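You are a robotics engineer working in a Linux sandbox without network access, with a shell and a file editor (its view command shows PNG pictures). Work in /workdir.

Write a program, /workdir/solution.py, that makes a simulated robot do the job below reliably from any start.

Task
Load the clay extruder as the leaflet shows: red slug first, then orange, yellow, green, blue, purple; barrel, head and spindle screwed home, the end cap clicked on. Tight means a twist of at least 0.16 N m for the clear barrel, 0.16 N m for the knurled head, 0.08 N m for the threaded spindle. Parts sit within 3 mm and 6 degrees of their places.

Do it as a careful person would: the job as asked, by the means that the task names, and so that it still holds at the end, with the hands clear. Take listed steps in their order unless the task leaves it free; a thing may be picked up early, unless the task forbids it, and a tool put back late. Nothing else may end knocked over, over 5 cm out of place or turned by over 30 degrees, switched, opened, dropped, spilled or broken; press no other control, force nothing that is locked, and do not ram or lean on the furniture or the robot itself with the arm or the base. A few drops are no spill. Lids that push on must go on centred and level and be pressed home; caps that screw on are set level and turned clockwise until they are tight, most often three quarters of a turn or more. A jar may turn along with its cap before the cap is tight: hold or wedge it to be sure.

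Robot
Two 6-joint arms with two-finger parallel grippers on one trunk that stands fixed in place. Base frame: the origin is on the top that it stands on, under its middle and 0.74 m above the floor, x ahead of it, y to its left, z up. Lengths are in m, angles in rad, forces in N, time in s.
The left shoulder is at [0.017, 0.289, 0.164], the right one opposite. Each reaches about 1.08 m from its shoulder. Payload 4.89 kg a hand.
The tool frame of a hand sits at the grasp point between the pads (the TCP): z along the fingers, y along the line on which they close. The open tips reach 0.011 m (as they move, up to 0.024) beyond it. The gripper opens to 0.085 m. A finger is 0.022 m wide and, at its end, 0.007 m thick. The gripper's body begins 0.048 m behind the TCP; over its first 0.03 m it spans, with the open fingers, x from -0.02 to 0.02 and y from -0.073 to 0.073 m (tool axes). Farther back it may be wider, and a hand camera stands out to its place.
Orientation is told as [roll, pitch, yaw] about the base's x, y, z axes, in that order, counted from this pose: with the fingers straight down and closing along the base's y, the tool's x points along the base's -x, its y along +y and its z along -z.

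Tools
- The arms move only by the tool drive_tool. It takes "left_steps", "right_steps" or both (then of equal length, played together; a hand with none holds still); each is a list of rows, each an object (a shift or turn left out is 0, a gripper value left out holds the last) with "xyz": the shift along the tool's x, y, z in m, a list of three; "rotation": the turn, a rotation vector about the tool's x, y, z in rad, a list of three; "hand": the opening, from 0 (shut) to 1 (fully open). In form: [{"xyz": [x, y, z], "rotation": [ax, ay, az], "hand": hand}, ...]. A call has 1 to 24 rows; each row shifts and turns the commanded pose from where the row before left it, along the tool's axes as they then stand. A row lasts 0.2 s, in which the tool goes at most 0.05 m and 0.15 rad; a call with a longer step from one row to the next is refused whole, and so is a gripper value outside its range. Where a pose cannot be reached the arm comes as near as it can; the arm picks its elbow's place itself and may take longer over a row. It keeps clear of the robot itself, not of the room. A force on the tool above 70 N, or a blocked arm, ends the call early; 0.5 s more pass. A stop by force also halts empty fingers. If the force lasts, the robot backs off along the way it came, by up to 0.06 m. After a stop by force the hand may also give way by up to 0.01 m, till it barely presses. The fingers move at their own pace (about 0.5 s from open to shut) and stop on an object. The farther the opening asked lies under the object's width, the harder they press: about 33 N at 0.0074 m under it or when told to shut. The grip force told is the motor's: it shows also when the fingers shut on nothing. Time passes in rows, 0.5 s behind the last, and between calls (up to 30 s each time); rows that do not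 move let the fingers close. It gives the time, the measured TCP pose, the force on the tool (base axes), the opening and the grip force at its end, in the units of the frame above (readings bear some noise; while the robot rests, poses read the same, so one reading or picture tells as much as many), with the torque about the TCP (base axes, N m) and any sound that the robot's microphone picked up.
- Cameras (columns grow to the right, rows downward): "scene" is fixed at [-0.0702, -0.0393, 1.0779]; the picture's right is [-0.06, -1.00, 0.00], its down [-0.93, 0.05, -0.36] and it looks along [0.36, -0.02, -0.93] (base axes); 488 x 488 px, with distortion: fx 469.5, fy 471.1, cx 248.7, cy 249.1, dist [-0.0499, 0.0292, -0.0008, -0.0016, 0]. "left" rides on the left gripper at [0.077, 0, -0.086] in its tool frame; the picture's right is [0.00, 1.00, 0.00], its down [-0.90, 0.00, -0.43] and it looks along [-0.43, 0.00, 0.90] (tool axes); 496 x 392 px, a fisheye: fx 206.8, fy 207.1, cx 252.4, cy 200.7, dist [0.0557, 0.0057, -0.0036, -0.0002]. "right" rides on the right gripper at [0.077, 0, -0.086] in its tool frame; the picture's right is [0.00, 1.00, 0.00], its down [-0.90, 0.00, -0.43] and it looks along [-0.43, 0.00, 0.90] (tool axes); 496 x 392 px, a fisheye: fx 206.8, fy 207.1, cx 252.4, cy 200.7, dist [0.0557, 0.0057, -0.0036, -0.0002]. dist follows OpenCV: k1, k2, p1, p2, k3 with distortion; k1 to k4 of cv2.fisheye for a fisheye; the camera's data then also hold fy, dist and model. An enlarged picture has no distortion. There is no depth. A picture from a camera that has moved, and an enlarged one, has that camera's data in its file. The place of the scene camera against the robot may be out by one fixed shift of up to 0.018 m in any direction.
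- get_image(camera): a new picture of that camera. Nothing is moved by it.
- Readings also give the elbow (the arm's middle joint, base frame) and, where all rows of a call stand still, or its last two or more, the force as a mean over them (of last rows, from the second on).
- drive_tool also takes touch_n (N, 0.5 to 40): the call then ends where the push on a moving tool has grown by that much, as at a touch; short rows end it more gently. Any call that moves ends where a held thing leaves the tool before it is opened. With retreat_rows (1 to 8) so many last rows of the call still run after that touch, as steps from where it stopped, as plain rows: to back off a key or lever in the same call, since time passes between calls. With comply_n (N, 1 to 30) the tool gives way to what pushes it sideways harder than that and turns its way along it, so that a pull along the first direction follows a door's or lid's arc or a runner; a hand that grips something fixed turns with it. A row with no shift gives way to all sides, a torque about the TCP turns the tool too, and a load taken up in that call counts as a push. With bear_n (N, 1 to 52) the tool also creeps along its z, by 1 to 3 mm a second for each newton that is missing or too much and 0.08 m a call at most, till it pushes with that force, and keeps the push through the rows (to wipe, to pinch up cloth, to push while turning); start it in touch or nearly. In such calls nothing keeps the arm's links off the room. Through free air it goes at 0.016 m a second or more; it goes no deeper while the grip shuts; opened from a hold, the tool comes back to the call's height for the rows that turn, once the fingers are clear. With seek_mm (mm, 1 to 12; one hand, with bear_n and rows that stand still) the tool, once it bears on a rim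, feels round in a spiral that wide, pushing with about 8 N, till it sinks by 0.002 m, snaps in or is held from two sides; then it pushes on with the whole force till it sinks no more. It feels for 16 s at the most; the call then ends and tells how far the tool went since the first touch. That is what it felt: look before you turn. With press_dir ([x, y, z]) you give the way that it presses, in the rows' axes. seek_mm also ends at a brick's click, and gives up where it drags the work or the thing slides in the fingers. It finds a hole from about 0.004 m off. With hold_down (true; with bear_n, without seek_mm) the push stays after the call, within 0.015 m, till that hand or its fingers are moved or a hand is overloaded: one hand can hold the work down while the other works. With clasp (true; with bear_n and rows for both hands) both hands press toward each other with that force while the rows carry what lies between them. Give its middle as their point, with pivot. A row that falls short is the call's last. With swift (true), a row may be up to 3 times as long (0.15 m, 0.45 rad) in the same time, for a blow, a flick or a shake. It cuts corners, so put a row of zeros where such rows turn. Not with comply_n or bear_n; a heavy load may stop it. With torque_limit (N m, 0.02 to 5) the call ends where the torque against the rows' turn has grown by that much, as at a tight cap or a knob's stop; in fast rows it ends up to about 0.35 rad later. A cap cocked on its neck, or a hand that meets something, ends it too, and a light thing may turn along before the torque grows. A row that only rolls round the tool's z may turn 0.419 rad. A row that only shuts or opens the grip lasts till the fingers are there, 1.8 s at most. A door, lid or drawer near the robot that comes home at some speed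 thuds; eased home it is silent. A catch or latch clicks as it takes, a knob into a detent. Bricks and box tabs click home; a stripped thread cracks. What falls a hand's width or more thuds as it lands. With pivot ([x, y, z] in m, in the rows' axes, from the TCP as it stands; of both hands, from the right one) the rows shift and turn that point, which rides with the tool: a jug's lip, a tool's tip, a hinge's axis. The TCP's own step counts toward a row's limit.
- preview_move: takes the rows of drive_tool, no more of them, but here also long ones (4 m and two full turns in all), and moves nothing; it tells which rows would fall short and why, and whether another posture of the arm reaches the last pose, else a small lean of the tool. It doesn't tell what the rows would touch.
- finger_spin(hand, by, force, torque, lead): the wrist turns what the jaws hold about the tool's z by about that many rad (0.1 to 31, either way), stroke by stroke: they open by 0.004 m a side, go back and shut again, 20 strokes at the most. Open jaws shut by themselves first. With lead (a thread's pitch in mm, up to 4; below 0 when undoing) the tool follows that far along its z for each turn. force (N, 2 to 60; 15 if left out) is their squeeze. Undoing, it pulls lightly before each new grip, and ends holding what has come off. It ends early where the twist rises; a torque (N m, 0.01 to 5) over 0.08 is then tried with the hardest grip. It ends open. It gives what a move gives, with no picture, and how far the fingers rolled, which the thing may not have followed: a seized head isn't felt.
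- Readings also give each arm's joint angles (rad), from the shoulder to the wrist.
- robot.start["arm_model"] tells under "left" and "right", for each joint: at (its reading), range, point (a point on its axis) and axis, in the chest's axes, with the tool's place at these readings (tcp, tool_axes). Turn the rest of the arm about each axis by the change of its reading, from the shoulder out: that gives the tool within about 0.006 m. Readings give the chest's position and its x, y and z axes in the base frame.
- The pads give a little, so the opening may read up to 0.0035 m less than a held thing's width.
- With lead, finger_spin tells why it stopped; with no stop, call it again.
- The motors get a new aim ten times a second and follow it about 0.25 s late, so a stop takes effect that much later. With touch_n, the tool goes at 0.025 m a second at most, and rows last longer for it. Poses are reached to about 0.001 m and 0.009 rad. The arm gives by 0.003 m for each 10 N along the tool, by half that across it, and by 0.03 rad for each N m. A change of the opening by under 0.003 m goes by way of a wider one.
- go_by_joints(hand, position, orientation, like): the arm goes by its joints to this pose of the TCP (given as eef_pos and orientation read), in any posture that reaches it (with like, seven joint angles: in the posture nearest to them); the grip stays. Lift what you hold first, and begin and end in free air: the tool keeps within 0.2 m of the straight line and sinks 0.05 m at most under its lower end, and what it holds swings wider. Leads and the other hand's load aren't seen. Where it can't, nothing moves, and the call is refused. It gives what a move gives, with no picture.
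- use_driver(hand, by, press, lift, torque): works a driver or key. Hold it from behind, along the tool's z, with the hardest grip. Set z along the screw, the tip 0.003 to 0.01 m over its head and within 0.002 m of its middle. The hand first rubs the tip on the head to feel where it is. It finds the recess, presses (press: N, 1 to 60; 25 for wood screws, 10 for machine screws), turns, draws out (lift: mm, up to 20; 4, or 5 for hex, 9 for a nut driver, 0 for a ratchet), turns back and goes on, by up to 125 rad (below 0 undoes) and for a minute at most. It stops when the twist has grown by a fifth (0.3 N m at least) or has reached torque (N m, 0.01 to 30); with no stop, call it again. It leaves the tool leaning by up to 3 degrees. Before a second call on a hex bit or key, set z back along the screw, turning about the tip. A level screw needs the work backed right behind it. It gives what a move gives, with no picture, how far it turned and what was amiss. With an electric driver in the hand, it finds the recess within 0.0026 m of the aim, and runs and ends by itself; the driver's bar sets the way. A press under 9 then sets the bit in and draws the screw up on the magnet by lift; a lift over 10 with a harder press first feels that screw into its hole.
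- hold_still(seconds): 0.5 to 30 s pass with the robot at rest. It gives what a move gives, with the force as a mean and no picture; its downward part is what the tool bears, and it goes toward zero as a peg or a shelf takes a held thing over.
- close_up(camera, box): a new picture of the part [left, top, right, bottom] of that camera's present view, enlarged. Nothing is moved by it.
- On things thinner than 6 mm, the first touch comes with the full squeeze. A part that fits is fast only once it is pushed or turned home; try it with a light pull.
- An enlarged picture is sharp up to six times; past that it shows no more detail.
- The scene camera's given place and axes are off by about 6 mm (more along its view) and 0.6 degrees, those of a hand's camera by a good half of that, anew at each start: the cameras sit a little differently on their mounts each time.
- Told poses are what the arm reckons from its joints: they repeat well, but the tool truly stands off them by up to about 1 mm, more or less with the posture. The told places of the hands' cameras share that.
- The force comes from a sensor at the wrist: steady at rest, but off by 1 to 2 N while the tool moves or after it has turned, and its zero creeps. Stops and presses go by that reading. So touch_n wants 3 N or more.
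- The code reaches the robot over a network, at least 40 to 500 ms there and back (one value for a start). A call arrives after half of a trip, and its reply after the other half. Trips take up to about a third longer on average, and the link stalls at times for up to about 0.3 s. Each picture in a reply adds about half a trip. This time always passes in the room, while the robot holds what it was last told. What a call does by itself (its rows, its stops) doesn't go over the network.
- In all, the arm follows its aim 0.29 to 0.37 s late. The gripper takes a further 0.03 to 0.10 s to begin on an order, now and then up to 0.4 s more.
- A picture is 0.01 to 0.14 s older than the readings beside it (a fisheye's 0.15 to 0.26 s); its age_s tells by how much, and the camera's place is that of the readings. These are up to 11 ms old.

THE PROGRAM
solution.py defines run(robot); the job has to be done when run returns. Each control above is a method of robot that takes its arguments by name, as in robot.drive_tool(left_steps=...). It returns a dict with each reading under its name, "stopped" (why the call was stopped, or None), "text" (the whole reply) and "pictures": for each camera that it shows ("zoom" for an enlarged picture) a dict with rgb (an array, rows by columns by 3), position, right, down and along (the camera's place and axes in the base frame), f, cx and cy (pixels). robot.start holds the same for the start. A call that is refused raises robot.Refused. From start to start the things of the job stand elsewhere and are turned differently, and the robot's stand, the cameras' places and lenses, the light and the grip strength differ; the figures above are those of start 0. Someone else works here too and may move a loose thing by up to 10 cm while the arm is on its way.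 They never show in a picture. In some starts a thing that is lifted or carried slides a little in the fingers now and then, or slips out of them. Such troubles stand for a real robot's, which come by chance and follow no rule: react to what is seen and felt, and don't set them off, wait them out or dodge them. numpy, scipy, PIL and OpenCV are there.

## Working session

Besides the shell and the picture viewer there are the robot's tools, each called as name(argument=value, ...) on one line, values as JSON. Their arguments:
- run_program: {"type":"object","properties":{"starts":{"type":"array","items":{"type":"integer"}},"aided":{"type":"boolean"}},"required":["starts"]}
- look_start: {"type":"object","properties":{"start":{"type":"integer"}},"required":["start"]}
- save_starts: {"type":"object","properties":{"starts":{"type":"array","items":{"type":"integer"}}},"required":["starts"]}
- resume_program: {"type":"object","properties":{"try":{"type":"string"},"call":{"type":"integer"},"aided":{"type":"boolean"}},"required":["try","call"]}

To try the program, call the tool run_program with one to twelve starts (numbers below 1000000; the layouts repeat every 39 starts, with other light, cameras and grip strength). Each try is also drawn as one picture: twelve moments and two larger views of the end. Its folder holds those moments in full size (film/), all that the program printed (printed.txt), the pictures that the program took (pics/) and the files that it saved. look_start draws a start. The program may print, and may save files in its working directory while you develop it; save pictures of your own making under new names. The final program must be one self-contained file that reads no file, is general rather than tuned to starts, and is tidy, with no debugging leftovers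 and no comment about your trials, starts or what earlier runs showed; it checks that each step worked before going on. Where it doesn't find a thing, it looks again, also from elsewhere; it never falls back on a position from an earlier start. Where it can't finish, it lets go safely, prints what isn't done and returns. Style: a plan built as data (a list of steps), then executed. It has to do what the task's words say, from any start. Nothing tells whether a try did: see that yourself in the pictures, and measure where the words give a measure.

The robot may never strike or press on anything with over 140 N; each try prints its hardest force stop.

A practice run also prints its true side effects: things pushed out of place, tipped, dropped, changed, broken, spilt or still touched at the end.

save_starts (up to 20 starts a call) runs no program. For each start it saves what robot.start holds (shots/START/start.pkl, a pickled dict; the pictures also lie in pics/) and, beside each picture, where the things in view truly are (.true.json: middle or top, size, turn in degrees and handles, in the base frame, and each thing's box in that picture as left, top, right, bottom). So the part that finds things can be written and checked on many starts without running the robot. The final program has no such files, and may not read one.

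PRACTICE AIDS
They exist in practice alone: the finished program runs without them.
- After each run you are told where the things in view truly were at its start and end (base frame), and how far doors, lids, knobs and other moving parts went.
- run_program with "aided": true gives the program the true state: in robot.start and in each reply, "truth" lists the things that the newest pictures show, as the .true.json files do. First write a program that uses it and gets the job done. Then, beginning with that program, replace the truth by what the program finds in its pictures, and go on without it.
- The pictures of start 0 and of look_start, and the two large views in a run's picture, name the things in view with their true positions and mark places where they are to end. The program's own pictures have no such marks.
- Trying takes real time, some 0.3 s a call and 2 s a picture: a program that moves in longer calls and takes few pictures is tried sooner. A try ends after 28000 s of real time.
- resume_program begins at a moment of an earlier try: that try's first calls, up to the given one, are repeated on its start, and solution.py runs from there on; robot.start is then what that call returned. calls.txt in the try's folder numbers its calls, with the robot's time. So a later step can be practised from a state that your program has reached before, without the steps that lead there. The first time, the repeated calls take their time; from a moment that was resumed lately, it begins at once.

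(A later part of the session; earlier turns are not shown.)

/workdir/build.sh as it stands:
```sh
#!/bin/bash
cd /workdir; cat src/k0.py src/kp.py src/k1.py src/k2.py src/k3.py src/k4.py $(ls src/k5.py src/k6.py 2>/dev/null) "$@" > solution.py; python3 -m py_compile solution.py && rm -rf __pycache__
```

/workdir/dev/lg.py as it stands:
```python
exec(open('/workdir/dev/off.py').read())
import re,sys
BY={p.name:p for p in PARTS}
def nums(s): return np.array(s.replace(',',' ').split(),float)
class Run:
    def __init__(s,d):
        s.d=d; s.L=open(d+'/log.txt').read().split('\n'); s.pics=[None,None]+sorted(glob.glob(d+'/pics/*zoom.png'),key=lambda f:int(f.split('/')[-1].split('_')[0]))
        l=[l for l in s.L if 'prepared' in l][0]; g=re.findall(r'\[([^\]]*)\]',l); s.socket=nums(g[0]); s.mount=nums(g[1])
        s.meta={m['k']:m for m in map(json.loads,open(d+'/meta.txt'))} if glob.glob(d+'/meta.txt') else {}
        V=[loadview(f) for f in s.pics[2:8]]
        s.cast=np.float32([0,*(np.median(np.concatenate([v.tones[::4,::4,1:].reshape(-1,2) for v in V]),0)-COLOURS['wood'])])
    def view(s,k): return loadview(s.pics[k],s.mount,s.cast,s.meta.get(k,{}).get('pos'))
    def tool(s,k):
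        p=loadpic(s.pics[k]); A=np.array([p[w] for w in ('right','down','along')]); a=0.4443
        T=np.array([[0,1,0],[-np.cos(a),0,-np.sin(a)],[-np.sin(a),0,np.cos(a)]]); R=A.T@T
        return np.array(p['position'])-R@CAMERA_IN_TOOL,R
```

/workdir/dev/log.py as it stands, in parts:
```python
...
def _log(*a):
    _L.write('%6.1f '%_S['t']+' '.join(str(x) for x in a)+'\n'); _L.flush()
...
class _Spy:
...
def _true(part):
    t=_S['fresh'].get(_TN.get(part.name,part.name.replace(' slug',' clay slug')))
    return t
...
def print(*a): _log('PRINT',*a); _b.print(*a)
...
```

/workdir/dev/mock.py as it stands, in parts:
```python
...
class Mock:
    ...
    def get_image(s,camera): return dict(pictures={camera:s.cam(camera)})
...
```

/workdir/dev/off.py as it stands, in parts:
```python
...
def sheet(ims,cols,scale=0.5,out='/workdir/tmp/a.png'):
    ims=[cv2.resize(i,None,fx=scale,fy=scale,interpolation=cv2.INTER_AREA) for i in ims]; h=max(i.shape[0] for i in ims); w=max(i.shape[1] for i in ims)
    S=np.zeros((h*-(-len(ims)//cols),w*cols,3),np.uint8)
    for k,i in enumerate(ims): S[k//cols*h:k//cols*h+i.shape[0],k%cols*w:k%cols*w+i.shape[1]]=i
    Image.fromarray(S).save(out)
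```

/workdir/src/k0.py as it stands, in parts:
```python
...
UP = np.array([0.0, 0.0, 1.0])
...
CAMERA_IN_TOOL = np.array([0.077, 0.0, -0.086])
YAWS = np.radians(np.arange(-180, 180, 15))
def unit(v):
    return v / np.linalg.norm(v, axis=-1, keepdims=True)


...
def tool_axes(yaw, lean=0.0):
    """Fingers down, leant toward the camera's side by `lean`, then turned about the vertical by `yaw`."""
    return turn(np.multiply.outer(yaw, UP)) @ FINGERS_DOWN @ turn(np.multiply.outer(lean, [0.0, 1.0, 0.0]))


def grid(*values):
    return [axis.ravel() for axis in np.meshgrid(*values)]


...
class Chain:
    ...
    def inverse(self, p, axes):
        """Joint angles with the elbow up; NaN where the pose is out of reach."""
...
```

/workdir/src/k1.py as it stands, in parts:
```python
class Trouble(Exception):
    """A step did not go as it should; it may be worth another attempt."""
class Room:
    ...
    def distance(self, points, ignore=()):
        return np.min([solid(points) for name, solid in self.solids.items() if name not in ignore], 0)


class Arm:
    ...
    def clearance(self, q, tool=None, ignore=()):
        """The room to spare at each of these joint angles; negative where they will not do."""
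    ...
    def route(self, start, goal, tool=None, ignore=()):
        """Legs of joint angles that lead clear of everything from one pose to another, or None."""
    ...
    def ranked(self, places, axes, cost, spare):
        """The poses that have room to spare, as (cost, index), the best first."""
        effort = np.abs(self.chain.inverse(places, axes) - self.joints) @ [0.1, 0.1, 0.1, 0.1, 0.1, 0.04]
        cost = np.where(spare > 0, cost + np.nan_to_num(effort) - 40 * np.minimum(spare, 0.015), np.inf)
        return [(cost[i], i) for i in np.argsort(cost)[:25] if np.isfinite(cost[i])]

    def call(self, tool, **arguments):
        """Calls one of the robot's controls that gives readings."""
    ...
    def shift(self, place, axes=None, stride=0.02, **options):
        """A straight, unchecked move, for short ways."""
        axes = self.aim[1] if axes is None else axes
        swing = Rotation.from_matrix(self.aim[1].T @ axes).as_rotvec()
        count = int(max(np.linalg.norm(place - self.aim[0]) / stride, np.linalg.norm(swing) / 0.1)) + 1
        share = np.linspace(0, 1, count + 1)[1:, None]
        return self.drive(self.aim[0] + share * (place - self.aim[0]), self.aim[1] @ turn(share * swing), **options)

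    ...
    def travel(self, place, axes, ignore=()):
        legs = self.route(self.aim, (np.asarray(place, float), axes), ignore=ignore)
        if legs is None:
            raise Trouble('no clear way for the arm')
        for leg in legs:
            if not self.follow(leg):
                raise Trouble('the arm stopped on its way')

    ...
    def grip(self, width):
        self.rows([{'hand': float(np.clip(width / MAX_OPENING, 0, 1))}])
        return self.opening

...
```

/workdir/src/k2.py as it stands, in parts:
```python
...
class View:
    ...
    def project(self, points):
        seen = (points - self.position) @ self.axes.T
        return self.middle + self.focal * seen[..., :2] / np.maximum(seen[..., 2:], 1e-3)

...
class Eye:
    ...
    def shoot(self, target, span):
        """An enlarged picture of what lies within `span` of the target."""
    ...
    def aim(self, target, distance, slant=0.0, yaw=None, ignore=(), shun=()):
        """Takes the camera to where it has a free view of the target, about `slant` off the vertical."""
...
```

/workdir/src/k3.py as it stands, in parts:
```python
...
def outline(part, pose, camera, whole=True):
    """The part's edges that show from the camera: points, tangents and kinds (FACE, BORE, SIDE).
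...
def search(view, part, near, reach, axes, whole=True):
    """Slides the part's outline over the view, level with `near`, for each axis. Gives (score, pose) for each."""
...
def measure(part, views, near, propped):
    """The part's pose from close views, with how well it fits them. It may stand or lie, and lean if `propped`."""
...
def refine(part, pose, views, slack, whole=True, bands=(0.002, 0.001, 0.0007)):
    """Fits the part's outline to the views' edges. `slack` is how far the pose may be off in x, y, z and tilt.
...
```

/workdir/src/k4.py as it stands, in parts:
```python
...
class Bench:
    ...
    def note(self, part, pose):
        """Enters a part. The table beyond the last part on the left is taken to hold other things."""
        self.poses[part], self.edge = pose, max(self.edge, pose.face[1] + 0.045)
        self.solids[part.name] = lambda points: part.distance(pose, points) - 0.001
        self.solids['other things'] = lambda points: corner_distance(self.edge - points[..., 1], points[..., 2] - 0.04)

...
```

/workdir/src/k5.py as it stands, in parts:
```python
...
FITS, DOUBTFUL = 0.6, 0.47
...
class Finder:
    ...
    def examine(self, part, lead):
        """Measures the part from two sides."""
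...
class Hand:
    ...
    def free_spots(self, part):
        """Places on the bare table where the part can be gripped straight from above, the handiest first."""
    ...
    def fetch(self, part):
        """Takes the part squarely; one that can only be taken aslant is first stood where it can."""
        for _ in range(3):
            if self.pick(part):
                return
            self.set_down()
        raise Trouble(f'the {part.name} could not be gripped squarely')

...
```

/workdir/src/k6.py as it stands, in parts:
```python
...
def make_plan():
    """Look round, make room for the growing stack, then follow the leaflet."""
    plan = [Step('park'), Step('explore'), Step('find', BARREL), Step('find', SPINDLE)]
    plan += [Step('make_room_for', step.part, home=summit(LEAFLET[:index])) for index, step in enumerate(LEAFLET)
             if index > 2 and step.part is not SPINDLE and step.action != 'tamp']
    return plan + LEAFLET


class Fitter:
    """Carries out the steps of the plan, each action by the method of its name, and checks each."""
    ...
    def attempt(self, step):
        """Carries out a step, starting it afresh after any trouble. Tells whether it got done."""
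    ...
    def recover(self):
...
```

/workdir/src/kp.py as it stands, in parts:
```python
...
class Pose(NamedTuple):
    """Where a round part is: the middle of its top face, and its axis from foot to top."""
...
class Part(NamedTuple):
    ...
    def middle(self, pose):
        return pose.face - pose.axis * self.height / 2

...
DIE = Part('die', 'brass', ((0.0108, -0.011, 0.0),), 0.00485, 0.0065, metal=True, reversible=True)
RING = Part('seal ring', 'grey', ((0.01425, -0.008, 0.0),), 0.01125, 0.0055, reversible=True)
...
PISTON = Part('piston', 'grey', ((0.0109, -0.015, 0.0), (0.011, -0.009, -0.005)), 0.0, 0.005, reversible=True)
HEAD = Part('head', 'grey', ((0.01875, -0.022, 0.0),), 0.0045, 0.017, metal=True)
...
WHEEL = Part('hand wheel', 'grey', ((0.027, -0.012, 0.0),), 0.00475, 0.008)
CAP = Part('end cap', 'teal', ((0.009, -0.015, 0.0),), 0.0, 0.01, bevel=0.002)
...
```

```bash
cd /workdir && cat dev/off.py | head -80; sed -n 128,134p runs/032_start40/log.txt | cut -c1-400; grep -n "seal ring" runs/032_start63/log.txt | cut -c1-250; sed -n '/examine seal ring/,/DONE seat the seal/p' runs/032_start63/log.txt | cut -c1-260 | tail -30
```

```text
for _f in ('k0','kp','k1','k2','k3','k4','k5','k6'): exec(open(f'/workdir/src/{_f}.py').read())
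exec(open('/workdir/dev/mock.py').read())
from PIL import Image
import time, warnings; warnings.simplefilter('ignore')
def loadpic(f):
    d=json.load(open(f[:-4]+'.json')); d['rgb']=np.array(Image.open(f).convert('RGB')); return d
def loadview(f,mount=np.zeros(6),cast=np.zeros(3,np.float32),pos=None):
    p=loadpic(f); v=View(p,(np.array(p['position'])+0.0014*UP if pos is None else np.array(pos),camera_axes(p)),mount,cast); v.rgb=p['rgb']; return v
TN={'die':'brass die','barrel':'clear barrel','piston':'white piston','head':'knurled head','spindle':'threaded spindle','end cap':'teal end cap'}
def tname(p): return TN.get(p.name,p.name.replace(' slug',' clay slug'))
def draw(v,part,pose,im=None,col=(255,0,0)):
    im=v.rgb.copy() if im is None else im
    for u in v.project(outline(part,pose,v.position)[0]): cv2.circle(im,(int(round(u[0])),int(round(u[1]))),1,col,-1)
    return im
def sheet(ims,cols,scale=0.5,out='/workdir/tmp/a.png'):
    ims=[cv2.resize(i,None,fx=scale,fy=scale,interpolation=cv2.INTER_AREA) for i in ims]; h=max(i.shape[0] for i in ims); w=max(i.shape[1] for i in ims)
    S=np.zeros((h*-(-len(ims)//cols),w*cols,3),np.uint8)
    for k,i in enumerate(ims): S[k//cols*h:k//cols*h+i.shape[0],k%cols*w:k%cols*w+i.shape[1]]=i
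    Image.fromarray(S).save(out)
 832.1 DONE load the purple slug call 515 cpu 120
 838.7   examine piston pic 107 q 0.65 [0.3399 0.2015 0.0176] err [-0.   0.5  2.6] tilt 0/0 z [0.0, 0.016]
 843.4   glance piston pic 108 q 0.57 moved [-1.3 -0.2 -0. ] before err [-0.1  0.5  0. ] tilt 0/0 z [0.0, 0.016] | after err [1.  1.3 0. ] tilt 0
 851.1   picked piston call 530 square True held [ 0.0005 -0.      0.0193] lean 0.004 op 0.0215 F [0.6, -0.5, -0.4]
 853.5    call 531 drive_tool [0.2925 0.0148 0.2072] F [-0.1, -0.4, 0.6] op 0.0 heard: thud | stopped in row 9 : the held thing left the tool; the commanded pose is now the measured one
 853.5 PRINT load the piston: it slipped out of the fingers
 863.0   examine piston pic 110 q 0.22 [0.3051 0.0032 0.0095] err [ 157.5 -269.1   -8.5] tilt 5/90 z [-0.004, 0.026]
2:  72.6 prepared [ 0.2609 -0.05    0.062 ] [-0.0009 -0.0017 -0.0002 -0.0006  0.0043  0.0023] {'piston': [0.26, 0.18], 'blue slug': [0.29, -0.24], 'head': [0.39, 0.17], 'purple slug': [0.42, -0.16], 'red slug': [0.13, -0.24], 'end cap': [0.34, 0.06],
45: 290.4    MOVED seal ring [0.05, 0.289, 0.004] -> [0.096, 0.308, 0.004] 0
46: 290.4   examine seal ring pic 37 q 0.18 [ 0.0465  0.2955 -0.0728] err [-49.5 -12.5 -80.8] tilt 0/0 z [0.0, 0.008]
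47: 303.9   examine seal ring pic 40 q 0.77 [0.097  0.3081 0.0096] err [1.1 0.1 1.6] tilt 0/0 z [0.0, 0.008]
48: 314.6   glance seal ring pic 41 q 0.80 moved [ 0.1 -0.1 -0.1] before err [1.  0.1 0. ] tilt 0/0 z [0.0, 0.008] | after err [1.1 0.1 0.1] tilt 0
49: 325.1   picked seal ring call 194 square False held [0.0011 0.     0.018 ] lean -0.176 op 0.0281 F [0.1, 0.0, -0.9]
53: 344.8   examine seal ring pic 43 q 0.80 [0.1204 0.2806 0.01  ] err [1.4 0.6 2. ] tilt 0/0 z [0.0, 0.008]
54: 349.4   glance seal ring pic 44 q 0.80 moved [-0.5 -0.1 -0.1] before err [1.4 0.6 0. ] tilt 0/0 z [0.0, 0.008] | after err [1.  0.4 0.1] tilt 0
55: 352.9 PRINT seat the seal ring: the fingers met something on the way to the seal ring
56: 363.6   examine seal ring pic 46 q 0.79 [0.1205 0.2809 0.0104] err [1.5 0.9 2.4] tilt 0/0 z [0.0, 0.008]
57: 369.2   glance seal ring pic 47 q 0.80 moved [-0.7  0.6 -0.1] before err [1.5 0.9 0. ] tilt 0/0 z [0.0, 0.008] | after err [0.8 0.3 0.1] tilt 0
58: 372.4 PRINT seat the seal ring: the fingers met something on the way to the seal ring
59: 385.3   examine seal ring pic 49 q 0.79 [0.1204 0.2807 0.0102] err [1.4 0.7 2.2] tilt 0/0 z [0.0, 0.008]
60: 391.2   glance seal ring pic 50 q 0.80 moved [-0.4  0.1 -0.1] before err [1.4 0.7 0. ] tilt 0/0 z [0.0, 0.008] | after err [1.  0.8 0.1] tilt 0
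61: 402.4   picked seal ring call 247 square True held [-0.0002 -0.      0.018 ] lean -0.007 op 0.0283 F [0.0, -0.4, -0.6]
62: 411.6   inhand seal ring pic 51 err [1.2 0.7 0.1] tilt 0/1 z [0.077, 0.085]
65: 424.9   inspect seal ring pic 53 q 0.78 off [ 0.3 -0.7  0. ] err [0.3 0.4 0. ] tilt 1/0 z [0.062, 0.07] [0.261, -0.051, 0.066]
66: 424.9 DONE seat the seal ring call 263 cpu 53
 290.4   examine seal ring pic 37 q 0.18 [ 0.0465  0.2955 -0.0728] err [-49.5 -12.5 -80.8] tilt 0/0 z [0.0, 0.008]
 303.9   examine seal ring pic 40 q 0.77 [0.097  0.3081 0.0096] err [1.1 0.1 1.6] tilt 0/0 z [0.0, 0.008]
 314.6   glance seal ring pic 41 q 0.80 moved [ 0.1 -0.1 -0.1] before err [1.  0.1 0. ] tilt 0/0 z [0.0, 0.008] | after err [1.1 0.1 0.1] tilt 0
 325.1   picked seal ring call 194 square False held [0.0011 0.     0.018 ] lean -0.176 op 0.0281 F [0.1, 0.0, -0.9]
 333.4    call 198 drive_tool [0.1208 0.279  0.0261] F [0.4, -0.1, 0.8] op 0.0281 stopped in row 15 : TOUCH; 
 333.4   lowered call 198 face-rests 0.2 xy [-0.2  0.8]
 336.6   set down call 200 [0.125  0.2713 0.0751]
 344.8   examine seal ring pic 43 q 0.80 [0.1204 0.2806 0.01  ] err [1.4 0.6 2. ] tilt 0/0 z [0.0, 0.008]
 349.4   glance seal ring pic 44 q 0.80 moved [-0.5 -0.1 -0.1] before err [1.4 0.6 0. ] tilt 0/0 z [0.0, 0.008] | after err [1.  0.4 0.1] tilt 0
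 352.9 PRINT seat the seal ring: the fingers met something on the way to the seal ring
 363.6   examine seal ring pic 46 q 0.79 [0.1205 0.2809 0.0104] err [1.5 0.9 2.4] tilt 0/0 z [0.0, 0.008]
 369.2   glance seal ring pic 47 q 0.80 moved [-0.7  0.6 -0.1] before err [1.5 0.9 0. ] tilt 0/0 z [0.0, 0.008] | after err [0.8 0.3 0.1] tilt 0
 372.4 PRINT seat the seal ring: the fingers met something on the way to the seal ring
 385.3   examine seal ring pic 49 q 0.79 [0.1204 0.2807 0.0102] err [1.4 0.7 2.2] tilt 0/0 z [0.0, 0.008]
 391.2   glance seal ring pic 50 q 0.80 moved [-0.4  0.1 -0.1] before err [1.4 0.7 0. ] tilt 0/0 z [0.0, 0.008] | after err [1.  0.8 0.1] tilt 0
 402.4   picked seal ring call 247 square True held [-0.0002 -0.      0.018 ] lean -0.007 op 0.0283 F [0.0, -0.4, -0.6]
 411.6   inhand seal ring pic 51 err [1.2 0.7 0.1] tilt 0/1 z [0.077, 0.085]
 414.7    call 255 drive_tool [ 0.2616 -0.0506  0.0878] F [-0.5, -0.2, 0.1] op 0.0283 stopped in row 10 : TOUCH; 
 414.7   lowered call 255 face-rests -0.2 xy [ 0.3 -0.4]
 424.9   inspect seal ring pic 53 q 0.78 off [ 0.3 -0.7  0. ] err [0.3 0.4 0. ] tilt 1/0 z [0.062, 0.07] [0.261, -0.051, 0.066]
 424.9 DONE seat the seal ring call 263 cpu 53
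```

```bash
cd /workdir && awk '$1>=207 && $1<=232' runs/032_start63/calls.txt | cut -c1-300; ls runs/032_start63
```

```text
207 346.4 s drive_tool
208 348.2 s drive_tool
209 349.4 s hold_still
210 349.6 s close_up
211 351.8 s drive_tool
212 352.9 s drive_tool
213 354.1 s drive_tool
214 357.0 s drive_tool
215 358.9 s drive_tool
216 360.1 s hold_still
217 360.4 s close_up
218 362.4 s drive_tool
219 363.6 s hold_still
220 363.8 s close_up
221 365.3 s drive_tool
222 367.9 s drive_tool
223 369.2 s hold_still
224 369.4 s close_up
225 371.4 s drive_tool
226 372.4 s drive_tool
227 373.7 s drive_tool
228 376.5 s drive_tool
229 377.8 s drive_tool
230 379.5 s drive_tool
231 380.5 s drive_tool
232 381.7 s hold_still
calls.txt
film
film.png
log.txt
meta.txt
pics
printed.txt
solution.py
```

```bash
cd /workdir && cat > tmp/t.py <<'E'
exec(open('/workdir/dev/lg.py').read())
r=Run('runs/032_start40')
ims=[r.view(k).rgb for k in (106,107,108,128,129,158,159,188,189,213,214,46)]
sheet([cv2.resize(i,(640,640)) for i in ims],4,0.55)
E
python3 tmp/t.py
```

```text
(no output)
```

View /workdir/tmp/a.png

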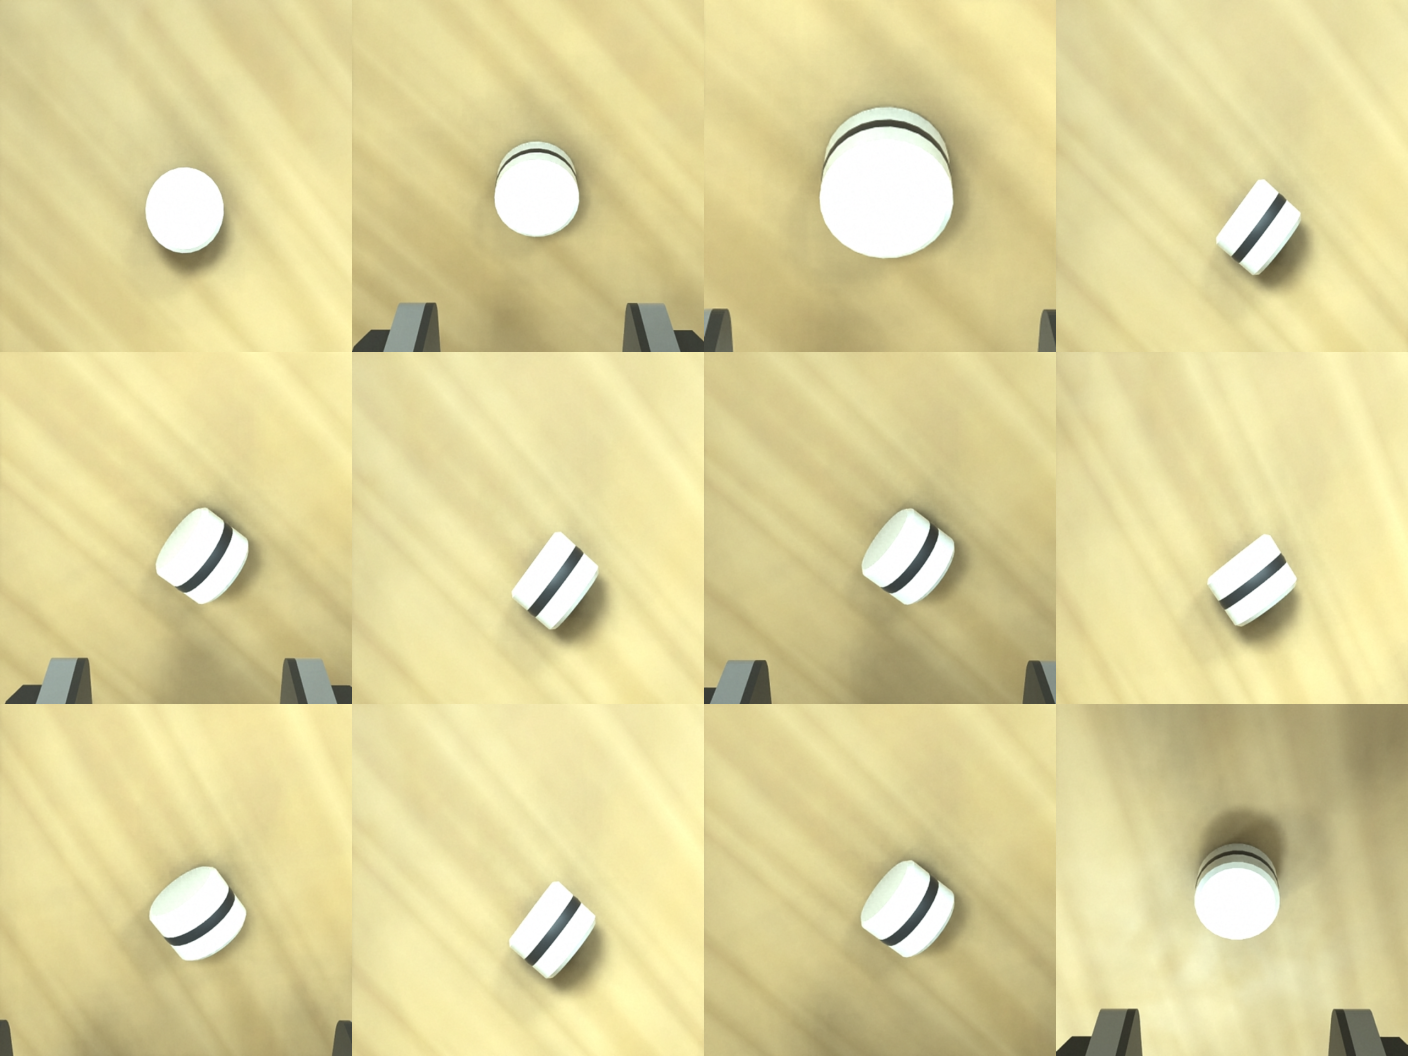

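```bash
cd /workdir && cat > tmp/t.py <<'E'
exec(open('/workdir/dev/lg.py').read())
r=Run('runs/032_start40')
V=[r.view(k) for k in (128,129)]
print(r.meta[129]['truth']['white piston'])
near=np.array([0.147,0.272,0.015])
q,pose=measure(PISTON,V,near,False); print(q,pose)
print(refine(PISTON,pose,V,[0.003,0.003,0.004,0.15]))
for v in V:
    print(sorted([(round(s,2),p.axis.round(2).tolist()) for s,p in search(v,PISTON,near,0.02,PISTON.leanings)])[::-1][:3])
ims=[]
for v in V:
    u=v.project(PISTON.middle(pose)).astype(int); 
    big=cv2.resize(v.rgb,None,fx=3,fy=3,interpolation=cv2.INTER_CUBIC)
    for w in v.project(outline(PISTON,pose,v.position)[0]): cv2.circle(big,(int(round(3*w[0]+1)),int(round(3*w[1]+1))),2,(255,0,0),-1)
    ims.append(big[3*u[1]-400:3*u[1]+400,3*u[0]-400:3*u[0]+400])
sheet(ims,2,0.9)
E
python3 tmp/t.py
```

```text
{'name': 'white piston', 'centre': [0.147, 0.272, 0.011], 'size': [0.022, 0.022, 0.016], 'yaw': -174.0, 'tilt': 90, 'foot_top_z': [-0.004, 0.026]}
0.3995453629913358 Pose(face=array([0.148, 0.265, 0.014]), axis=array([ 0.102, -0.994,  0.026]))
(Pose(face=array([0.148, 0.265, 0.014]), axis=array([ 0.104, -0.994,  0.026])), array([[  nan,   nan, 0.402],
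       [  nan,   nan, 0.548]]))
[(0.33, [0.0, 1.0, 0.0]), (0.32, [0.0, -1.0, 0.0]), (0.29, [0.0, -0.89, 0.45])]
[(0.39, [-0.19, -0.34, 0.92]), (0.39, [-0.34, -0.19, 0.92]), (0.35, [0.0, -0.89, 0.45])]
```

View /workdir/tmp/a.png

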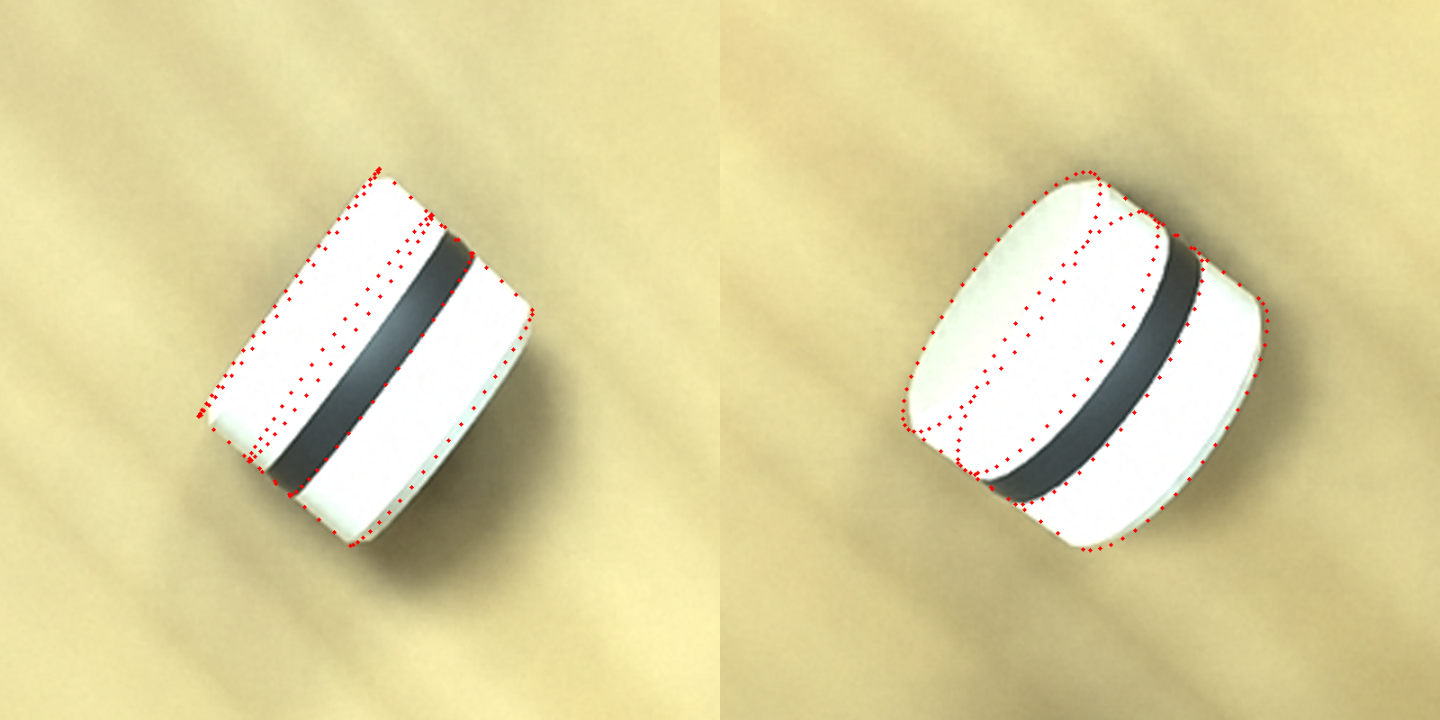

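```bash
cd /workdir
cat > dev/drops.py <<'E'

def _look_along(f,target,way,distance,slant):
    yaw=np.arctan2(way[1],way[0])
    arm=f.arm
    yaws,slants,offs=grid(YAWS,[-0.9,-0.65,0.4,0.65,0.9],[0.0,0.2,0.4,0.6])
    axes,sight=tool_axes(yaws,offs-slants),tool_axes(yaws,-slants)[...,2]
    places=target-distance*sight-axes@CAMERA_IN_TOOL
    spare=arm.clearance(arm.chain.inverse(places,axes))
    cost=-6*(sight@way)
    for _,i in arm.ranked(places,axes,cost,spare):
        if arm.route(arm.aim,(places[i],axes[i])): return arm.travel(places[i],axes[i])
    raise Trouble('no look')
def run(robot):
    global _AIDED
    _AIDED=True
    f=Fitter(_Spy(robot)); rng=np.random.default_rng(int(1e4*abs(robot.start['right_eef_pos'][0])))
    for step in make_plan()[:4]: f.attempt(step)
    D=[]
    for part in [HEAD,CAP,DIE,WHEEL,RING,PISTON]:
        try:
            f.hand.fetch(part)
            S=f.hand.free_spots(part); S=[s for s in S if 0.2<s[0]<0.45] or S
            s=max(S[:80],key=lambda s:f.arm.room.distance(s+0.002*UP,['table']))
            lean=rng.choice([-1.3,-1.1,1.1,1.4,1.6])
            for yaw,l,h in [(y,l,h) for l in (lean,lean*0.8,0.6) for h in (0.09,0.15) for y in np.roll(YAWS,12)[::2]]:
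                A=tool_axes(yaw,l); P=s+h*UP-A@f.hand.held.face
                if f.arm.clearance(f.arm.chain.inverse(P,A))[0]>0.003 and f.arm.route(f.arm.aim,(P,A)): break
            f.arm.travel(P,A)
            try: f.arm.grip(0.08)
            except Trouble: pass
            f.arm.call('hold_still',seconds=3); f.hand.part=None; f.hand.held=None; f.arm.load=np.zeros((0,4)); _S['part']=None
            f.arm.shift(f.arm.aim[0]+0.03*UP)
            f.eye.aim(s,0.36); f.arm.robot.get_image(camera='right'); t=_true(part)
            if t is None: f.arm.robot.get_image(camera='scene'); t=_true(part)
            _log('DROPPED',part.name,s,'lean %.1f'%l,t)
            if t is None: continue
            c=np.array(t['centre']); spot=c*[1,1,0]+rng.uniform(-0.08,0.08,3)*[1,1,0]
            lead=Pose(np.r_[c[:2],part.height],UP); f.bench.note(part,lead)
            f.eye.aim(spot,0.42); f.eye.shoot(spot,0.2); rec=dict(part=part.name,spot=spot.tolist(),wide=_S['pic'])
            q,pose=f.finder.examine(part,lead); rec.update(views=[_S['pic']-1,_S['pic']],truth=_true(part),ends=[]); D.append(rec)
            _json.dump(D,open('drops.json','w'))
            if 20<t['tilt']<160:
                for way in (1,-1):
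                    with suppress(Trouble):
                        _look_along(f,c,unit(way*pose.axis*[1,1,0]+1e-6),0.16,0.7); f.eye.shoot(c,0.04); rec['ends'].append(_S['pic'])
            _json.dump(D,open('drops.json','w'))
        except Trouble as e:
            print(part.name,e); f.recover()
E
./build.sh dev/log.py dev/drops.py
```

```text
(no output)
```

run_program(starts=[40,64,65,80,83,85], aided=true)

```text
start 40: the program ran to its end; ended at 628 s after 358 calls; force stops 2, the hardest at 634 N; side effects: spindle block tipped; picture: runs/033_start40/film.png
truly, at the start (base frame, m): brass die middle [0.364, 0.114, 0.006], turned 26.0 degrees; seal ring middle [0.377, -0.01, 0.004], turned 129.0 degrees; red clay slug middle [0.152, -0.298, 0.009], turned 87.0 degrees; orange clay slug middle [0.253, -0.436, 0.006], turned 64.0 degrees; yellow clay slug middle [0.125, -0.152, 0.006], turned 129.0 degrees; green clay slug middle [0.518, -0.289, 0.006], turned 54.0 degrees; blue clay slug middle [0.145, -0.089, 0.006], turned -102.0 degrees; purple clay slug middle [0.396, -0.076, 0.006], turned 83.0 degrees; white piston middle [0.377, 0.228, 0.008], turned 106.0 degrees; hand wheel middle [0.422, -0.172, 0.006], turned -80.0 degrees; clear barrel middle [0.034, -0.129, 0.056], turned -43.0 degrees; knurled head middle [0.202, 0.084, 0.011], turned 71.0 degrees; threaded spindle middle [0.331, -0.24, 0.058], turned -105.0 degrees; teal end cap middle [0.081, 0.098, 0.008], turned -154.0 degrees; extruder leaflet middle [0.572, -0.043, 0.133], turned -91.0 degrees; drilled pine block middle [0.331, -0.24, 0.018], turned -105.0 degrees
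truly, at the end (base frame, m): brass die middle [0.353, -0.438, 0.006], turned 141.0 degrees; seal ring middle [0.474, -0.335, 0.014], turned 150.0 degrees; red clay slug middle [0.152, -0.298, 0.009], turned 87.0 degrees; orange clay slug middle [0.253, -0.436, 0.006], turned 64.0 degrees; yellow clay slug middle [0.125, -0.152, 0.006], turned 129.0 degrees; green clay slug middle [0.518, -0.289, 0.006], turned 54.0 degrees; blue clay slug middle [0.145, -0.089, 0.006], turned -102.0 degrees; purple clay slug middle [0.396, -0.076, 0.006], turned 83.0 degrees; white piston middle [0.409, 0.103, 0.008], turned -49.0 degrees; hand wheel middle [0.461, -0.375, 0.006], turned 31.0 degrees; clear barrel middle [0.034, -0.129, 0.056], turned -43.0 degrees; knurled head middle [0.445, -0.422, 0.011], turned -12.0 degrees; threaded spindle middle [0.5, -0.203, 0.052], turned -122.0 degrees; teal end cap middle [0.363, -0.326, 0.009], turned 172.0 degrees; extruder leaflet middle [0.59, -0.041, 0.133], turned -87.0 degrees; drilled pine block middle [0.467, -0.201, 0.031], turned -90.0 degrees
hand wheel the arm stopped on its way

start 64: the program ran to its end; ended at 526 s after 321 calls; force stops 0; side effects: none; picture: runs/033_start64/film.png
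truly, at the start (base frame, m): brass die middle [0.309, 0.218, 0.006], turned 120.0 degrees; seal ring middle [0.223, -0.087, 0.004], turned -85.0 degrees; red clay slug middle [0.354, -0.299, 0.006], turned 148.0 degrees; orange clay slug middle [0.184, -0.379, 0.006], turned 45.0 degrees; yellow clay slug middle [0.159, -0.082, 0.006], turned -121.0 degrees; green clay slug middle [0.227, -0.011, 0.006], turned -151.0 degrees; blue clay slug middle [0.363, 0.083, 0.006], turned -156.0 degrees; purple clay slug middle [0.298, -0.198, 0.012], turned -169.0 degrees; white piston middle [0.45, -0.084, 0.008], turned 177.0 degrees; hand wheel middle [0.424, -0.278, 0.006], turned 73.0 degrees; clear barrel middle [0.359, 0.145, 0.056], turned 51.0 degrees; knurled head middle [0.084, 0.188, 0.011], turned -25.0 degrees; threaded spindle middle [0.427, -0.165, 0.058], turned -116.0 degrees; teal end cap middle [0.224, 0.083, 0.008], turned 47.0 degrees; extruder leaflet middle [0.614, 0.081, 0.133], turned -92.0 degrees; drilled pine block middle [0.427, -0.165, 0.018], turned -116.0 degrees
truly, at the end (base frame, m): brass die middle [0.392, -0.475, 0.006], turned 74.0 degrees; seal ring middle [0.277, 0.272, 0.014], turned -30.0 degrees; red clay slug middle [0.354, -0.299, 0.006], turned 148.0 degrees; orange clay slug middle [0.184, -0.379, 0.006], turned 45.0 degrees; yellow clay slug middle [0.159, -0.082, 0.006], turned -121.0 degrees; green clay slug middle [0.227, -0.011, 0.006], turned -151.0 degrees; blue clay slug middle [0.363, 0.083, 0.006], turned -156.0 degrees; purple clay slug middle [0.298, -0.198, 0.012], turned -169.0 degrees; white piston middle [0.245, -0.41, 0.011], turned 79.0 degrees; hand wheel middle [0.481, -0.33, 0.006], turned -178.0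 degrees; clear barrel middle [0.359, 0.145, 0.056], turned 51.0 degrees; knurled head middle [0.02, 0.147, 0.011], turned -15.0 degrees; threaded spindle middle [0.427, -0.165, 0.058], turned -116.0 degrees; teal end cap middle [0.5, -0.597, 0.008], turned 23.0 degrees; white glazed tile middle [0.28, -0.25, 0.003], turned -90.0 degrees; drilled pine block middle [0.427, -0.165, 0.018], turned -116.0 degrees
head the head is no longer where it was

start 65: the program ran to its end; ended at 533 s after 269 calls; force stops 0; side effects: none; picture: runs/033_start65/film.png
truly, at the start (base frame, m): brass die middle [0.326, 0.221, 0.006], turned -94.0 degrees; seal ring middle [0.439, 0.189, 0.004], turned -179.0 degrees; red clay slug middle [0.287, 0.047, 0.006], turned 105.0 degrees; orange clay slug middle [0.193, 0.094, 0.006], turned -153.0 degrees; yellow clay slug middle [0.251, 0.001, 0.006], turned 0.0 degrees; green clay slug middle [0.13, -0.069, 0.006], turned 32.0 degrees; blue clay slug middle [0.414, -0.408, 0.006], turned -140.0 degrees; purple clay slug middle [0.468, -0.238, 0.006], turned 93.0 degrees; white piston middle [0.376, 0.193, 0.008], turned 109.0 degrees; hand wheel middle [0.426, -0.338, 0.006], turned 109.0 degrees; clear barrel middle [0.089, 0.039, 0.056], turned 59.0 degrees; knurled head middle [0.394, 0.083, 0.011], turned 14.0 degrees; threaded spindle middle [0.401, -0.219, 0.058], turned -111.0 degrees; teal end cap middle [0.398, -0.026, 0.008], turned -116.0 degrees; extruder leaflet middle [0.617, -0.063, 0.133], turned -93.0 degrees; drilled pine block middle [0.401, -0.219, 0.018], turned -111.0 degrees
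truly, at the end (base frame, m): brass die middle [0.161, 0.204, 0.006], turned -158.0 degrees; seal ring middle [0.439, 0.189, 0.004], turned -179.0 degrees; red clay slug middle [0.287, 0.047, 0.006], turned 105.0 degrees; orange clay slug middle [0.193, 0.094, 0.006], turned -153.0 degrees; yellow clay slug middle [0.251, 0.001, 0.006], turned 0.0 degrees; green clay slug middle [0.13, -0.069, 0.006], turned 32.0 degrees; blue clay slug middle [0.414, -0.408, 0.006], turned -140.0 degrees; purple clay slug middle [0.468, -0.238, 0.006], turned 93.0 degrees; white piston middle [0.376, 0.193, 0.008], turned 109.0 degrees; hand wheel middle [0.108, -0.308, 0.026], turned 86.0 degrees; knurled head middle [0.344, -0.427, 0.011], turned 8.0 degrees; threaded spindle middle [0.401, -0.219, 0.058], turned -111.0 degrees; teal end cap middle [0.392, -0.086, 0.008], turned -20.0 degrees
seal ring the seal ring was not found
piston no place to look from

start 80: the program ran to its end; ended at 458 s after 260 calls; force stops 0; side effects: none; picture: runs/033_start80/film.png
truly, at the start (base frame, m): brass die middle [0.419, -0.149, 0.006], turned -123.0 degrees; seal ring middle [0.123, -0.043, 0.004], turned -18.0 degrees; red clay slug middle [0.469, -0.07, 0.006], turned -161.0 degrees; orange clay slug middle [0.129, 0.058, 0.006], turned 50.0 degrees; yellow clay slug middle [0.414, 0.001, 0.006], turned -69.0 degrees; green clay slug middle [0.377, -0.339, 0.006], turned -155.0 degrees; blue clay slug middle [0.326, 0.014, 0.006], turned 132.0 degrees; purple clay slug middle [0.321, -0.257, 0.012], turned 16.0 degrees; white piston middle [0.342, 0.218, 0.008], turned -140.0 degrees; hand wheel middle [0.465, -0.384, 0.006], turned -108.0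 degrees; clear barrel middle [0.251, 0.05, 0.056], turned 38.0 degrees; knurled head middle [0.407, 0.071, 0.011], turned -49.0 degrees; threaded spindle middle [0.423, -0.237, 0.058], turned -79.0 degrees; teal end cap middle [0.147, 0.115, 0.008], turned -179.0 degrees; extruder leaflet middle [0.615, -0.108, 0.133], turned -88.0 degrees; drilled pine block middle [0.423, -0.237, 0.018], turned -79.0 degrees
truly, at the end (base frame, m): brass die middle [0.233, 0.194, 0.006], turned 127.0 degrees; seal ring middle [0.401, 0.141, 0.004], turned -93.0 degrees; red clay slug middle [0.469, -0.07, 0.006], turned -161.0 degrees; orange clay slug middle [0.129, 0.058, 0.006], turned 50.0 degrees; yellow clay slug middle [0.414, 0.001, 0.006], turned -69.0 degrees; green clay slug middle [0.377, -0.339, 0.006], turned -155.0 degrees; blue clay slug middle [0.326, 0.014, 0.006], turned 132.0 degrees; purple clay slug middle [0.321, -0.257, 0.012], turned 16.0 degrees; white piston middle [0.375, -0.459, 0.008], turned -7.0 degrees; hand wheel middle [0.453, -0.329, 0.006], turned -113.0 degrees; clear barrel middle [0.251, 0.05, 0.056], turned 38.0 degrees; knurled head middle [0.448, -0.481, 0.011], turned 137.0 degrees; threaded spindle middle [0.423, -0.237, 0.058], turned -79.0 degrees; teal end cap middle [0.36, 0.231, 0.008], turned -7.0 degrees; white glazed tile middle [0.247, -0.315, 0.003], turned -114.0 degrees; drilled pine block middle [0.423, -0.237, 0.018], turned -79.0 degrees
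hand wheel the hand wheel is no longer where it was
seal ring the arm stopped on its way

start 83: the program ran to its end; ended at 503 s after 276 calls; force stops 0; side effects: none; picture: runs/033_start83/film.png
truly, at the start (base frame, m): brass die middle [0.083, -0.144, 0.006], turned -101.0 degrees; seal ring middle [0.093, -0.065, 0.004], turned 29.0 degrees; red clay slug middle [0.185, -0.083, 0.006], turned 17.0 degrees; orange clay slug middle [0.079, -0.267, 0.006], turned 104.0 degrees; yellow clay slug middle [0.304, -0.392, 0.006], turned -175.0 degrees; green clay slug middle [0.147, -0.021, 0.006], turned 165.0 degrees; blue clay slug middle [0.105, -0.197, 0.006], turned 82.0 degrees; purple clay slug middle [0.097, 0.018, 0.006], turned -88.0 degrees; white piston middle [0.258, 0.123, 0.008], turned 4.0 degrees; hand wheel middle [0.378, -0.344, 0.006], turned 164.0 degrees; clear barrel middle [0.16, 0.145, 0.056], turned 67.0 degrees; knurled head middle [0.359, 0.028, 0.011], turned 112.0 degrees; threaded spindle middle [0.373, -0.149, 0.058], turned -79.0 degrees; teal end cap middle [0.233, 0.203, 0.008], turned 0.0 degrees; extruder leaflet middle [0.526, -0.088, 0.133], turned -90.0 degrees; drilled pine block middle [0.373, -0.149, 0.018], turned -79.0 degrees
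truly, at the end (base frame, m): brass die middle [0.457, 0.156, 0.006], turned -175.0 degrees; seal ring middle [0.464, -0.377, 0.004], turned 54.0 degrees; red clay slug middle [0.185, -0.083, 0.006], turned 17.0 degrees; orange clay slug middle [0.079, -0.267, 0.006], turned 104.0 degrees; yellow clay slug middle [0.304, -0.392, 0.006], turned -175.0 degrees; green clay slug middle [0.147, -0.021, 0.006], turned 165.0 degrees; blue clay slug middle [0.105, -0.197, 0.006], turned 82.0 degrees; purple clay slug middle [0.097, 0.018, 0.006], turned -88.0 degrees; white piston middle [0.347, 0.199, 0.008], turned -152.0 degrees; hand wheel middle [0.642, -0.48, 0.026], turned -23.0 degrees; clear barrel middle [0.16, 0.145, 0.056], turned 67.0 degrees; knurled head middle [0.418, -0.496, 0.011], turned 169.0 degrees; threaded spindle middle [0.373, -0.149, 0.058], turned -79.0 degrees; teal end cap middle [0.215, 0.117, 0.008], turned -6.0 degrees; gear cover middle [0.23, 0.38, 0.013], turned -90.0 degrees; thumb nut middle [0.265, 0.457, 0.009], turned 90.0 degrees
end cap the fingers missed the end cap

start 85: the program ran to its end; ended at 433 s after 262 calls; force stops 0; side effects: none; picture: runs/033_start85/film.png
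truly, at the start (base frame, m): brass die middle [0.274, 0.267, 0.006], turned 80.0 degrees; seal ring middle [0.405, -0.061, 0.004], turned -31.0 degrees; red clay slug middle [0.348, -0.123, 0.006], turned 62.0 degrees; orange clay slug middle [0.213, -0.046, 0.01], turned -82.0 degrees; yellow clay slug middle [0.22, -0.412, 0.006], turned 88.0 degrees; green clay slug middle [0.129, -0.228, 0.006], turned 127.0 degrees; blue clay slug middle [0.347, 0.044, 0.006], turned 73.0 degrees; purple clay slug middle [0.281, -0.103, 0.014], turned -82.0 degrees; white piston middle [0.295, 0.044, 0.008], turned 135.0 degrees; hand wheel middle [0.359, -0.278, 0.006], turned 80.0 degrees; clear barrel middle [0.057, 0.189, 0.056], turned -57.0 degrees; knurled head middle [0.405, 0.217, 0.011], turned 116.0 degrees; threaded spindle middle [0.354, -0.184, 0.058], turned -83.0 degrees; teal end cap middle [0.335, 0.155, 0.008], turned -176.0 degrees; extruder leaflet middle [0.553, -0.033, 0.133], turned -87.0 degrees; drilled pine block middle [0.354, -0.184, 0.018], turned -83.0 degrees
truly, at the end (base frame, m): brass die middle [0.271, 0.196, 0.006], turned -92.0 degrees; seal ring middle [0.312, -0.487, 0.004], turned -30.0 degrees; red clay slug middle [0.348, -0.123, 0.006], turned 62.0 degrees; orange clay slug middle [0.213, -0.046, 0.01], turned -82.0 degrees; yellow clay slug middle [0.22, -0.412, 0.006], turned 88.0 degrees; green clay slug middle [0.129, -0.228, 0.006], turned 127.0 degrees; blue clay slug middle [0.347, 0.044, 0.006], turned 73.0 degrees; purple clay slug middle [0.281, -0.103, 0.014], turned -82.0 degrees; white piston middle [0.385, 0.317, 0.008], turned 58.0 degrees; hand wheel middle [0.397, -0.352, 0.026], turned -30.0 degrees; clear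 barrel middle [0.057, 0.189, 0.056], turned -57.0 degrees; knurled head middle [0.416, -0.498, 0.011], turned 57.0 degrees; threaded spindle middle [0.354, -0.184, 0.058], turned -83.0 degrees; teal end cap middle [0.233, -0.615, 0.008], turned 60.0 degrees; gear cover middle [0.23, 0.38, 0.013], turned -90.0 degrees; thumb nut middle [0.265, 0.457, 0.009], turned 90.0 degrees
```

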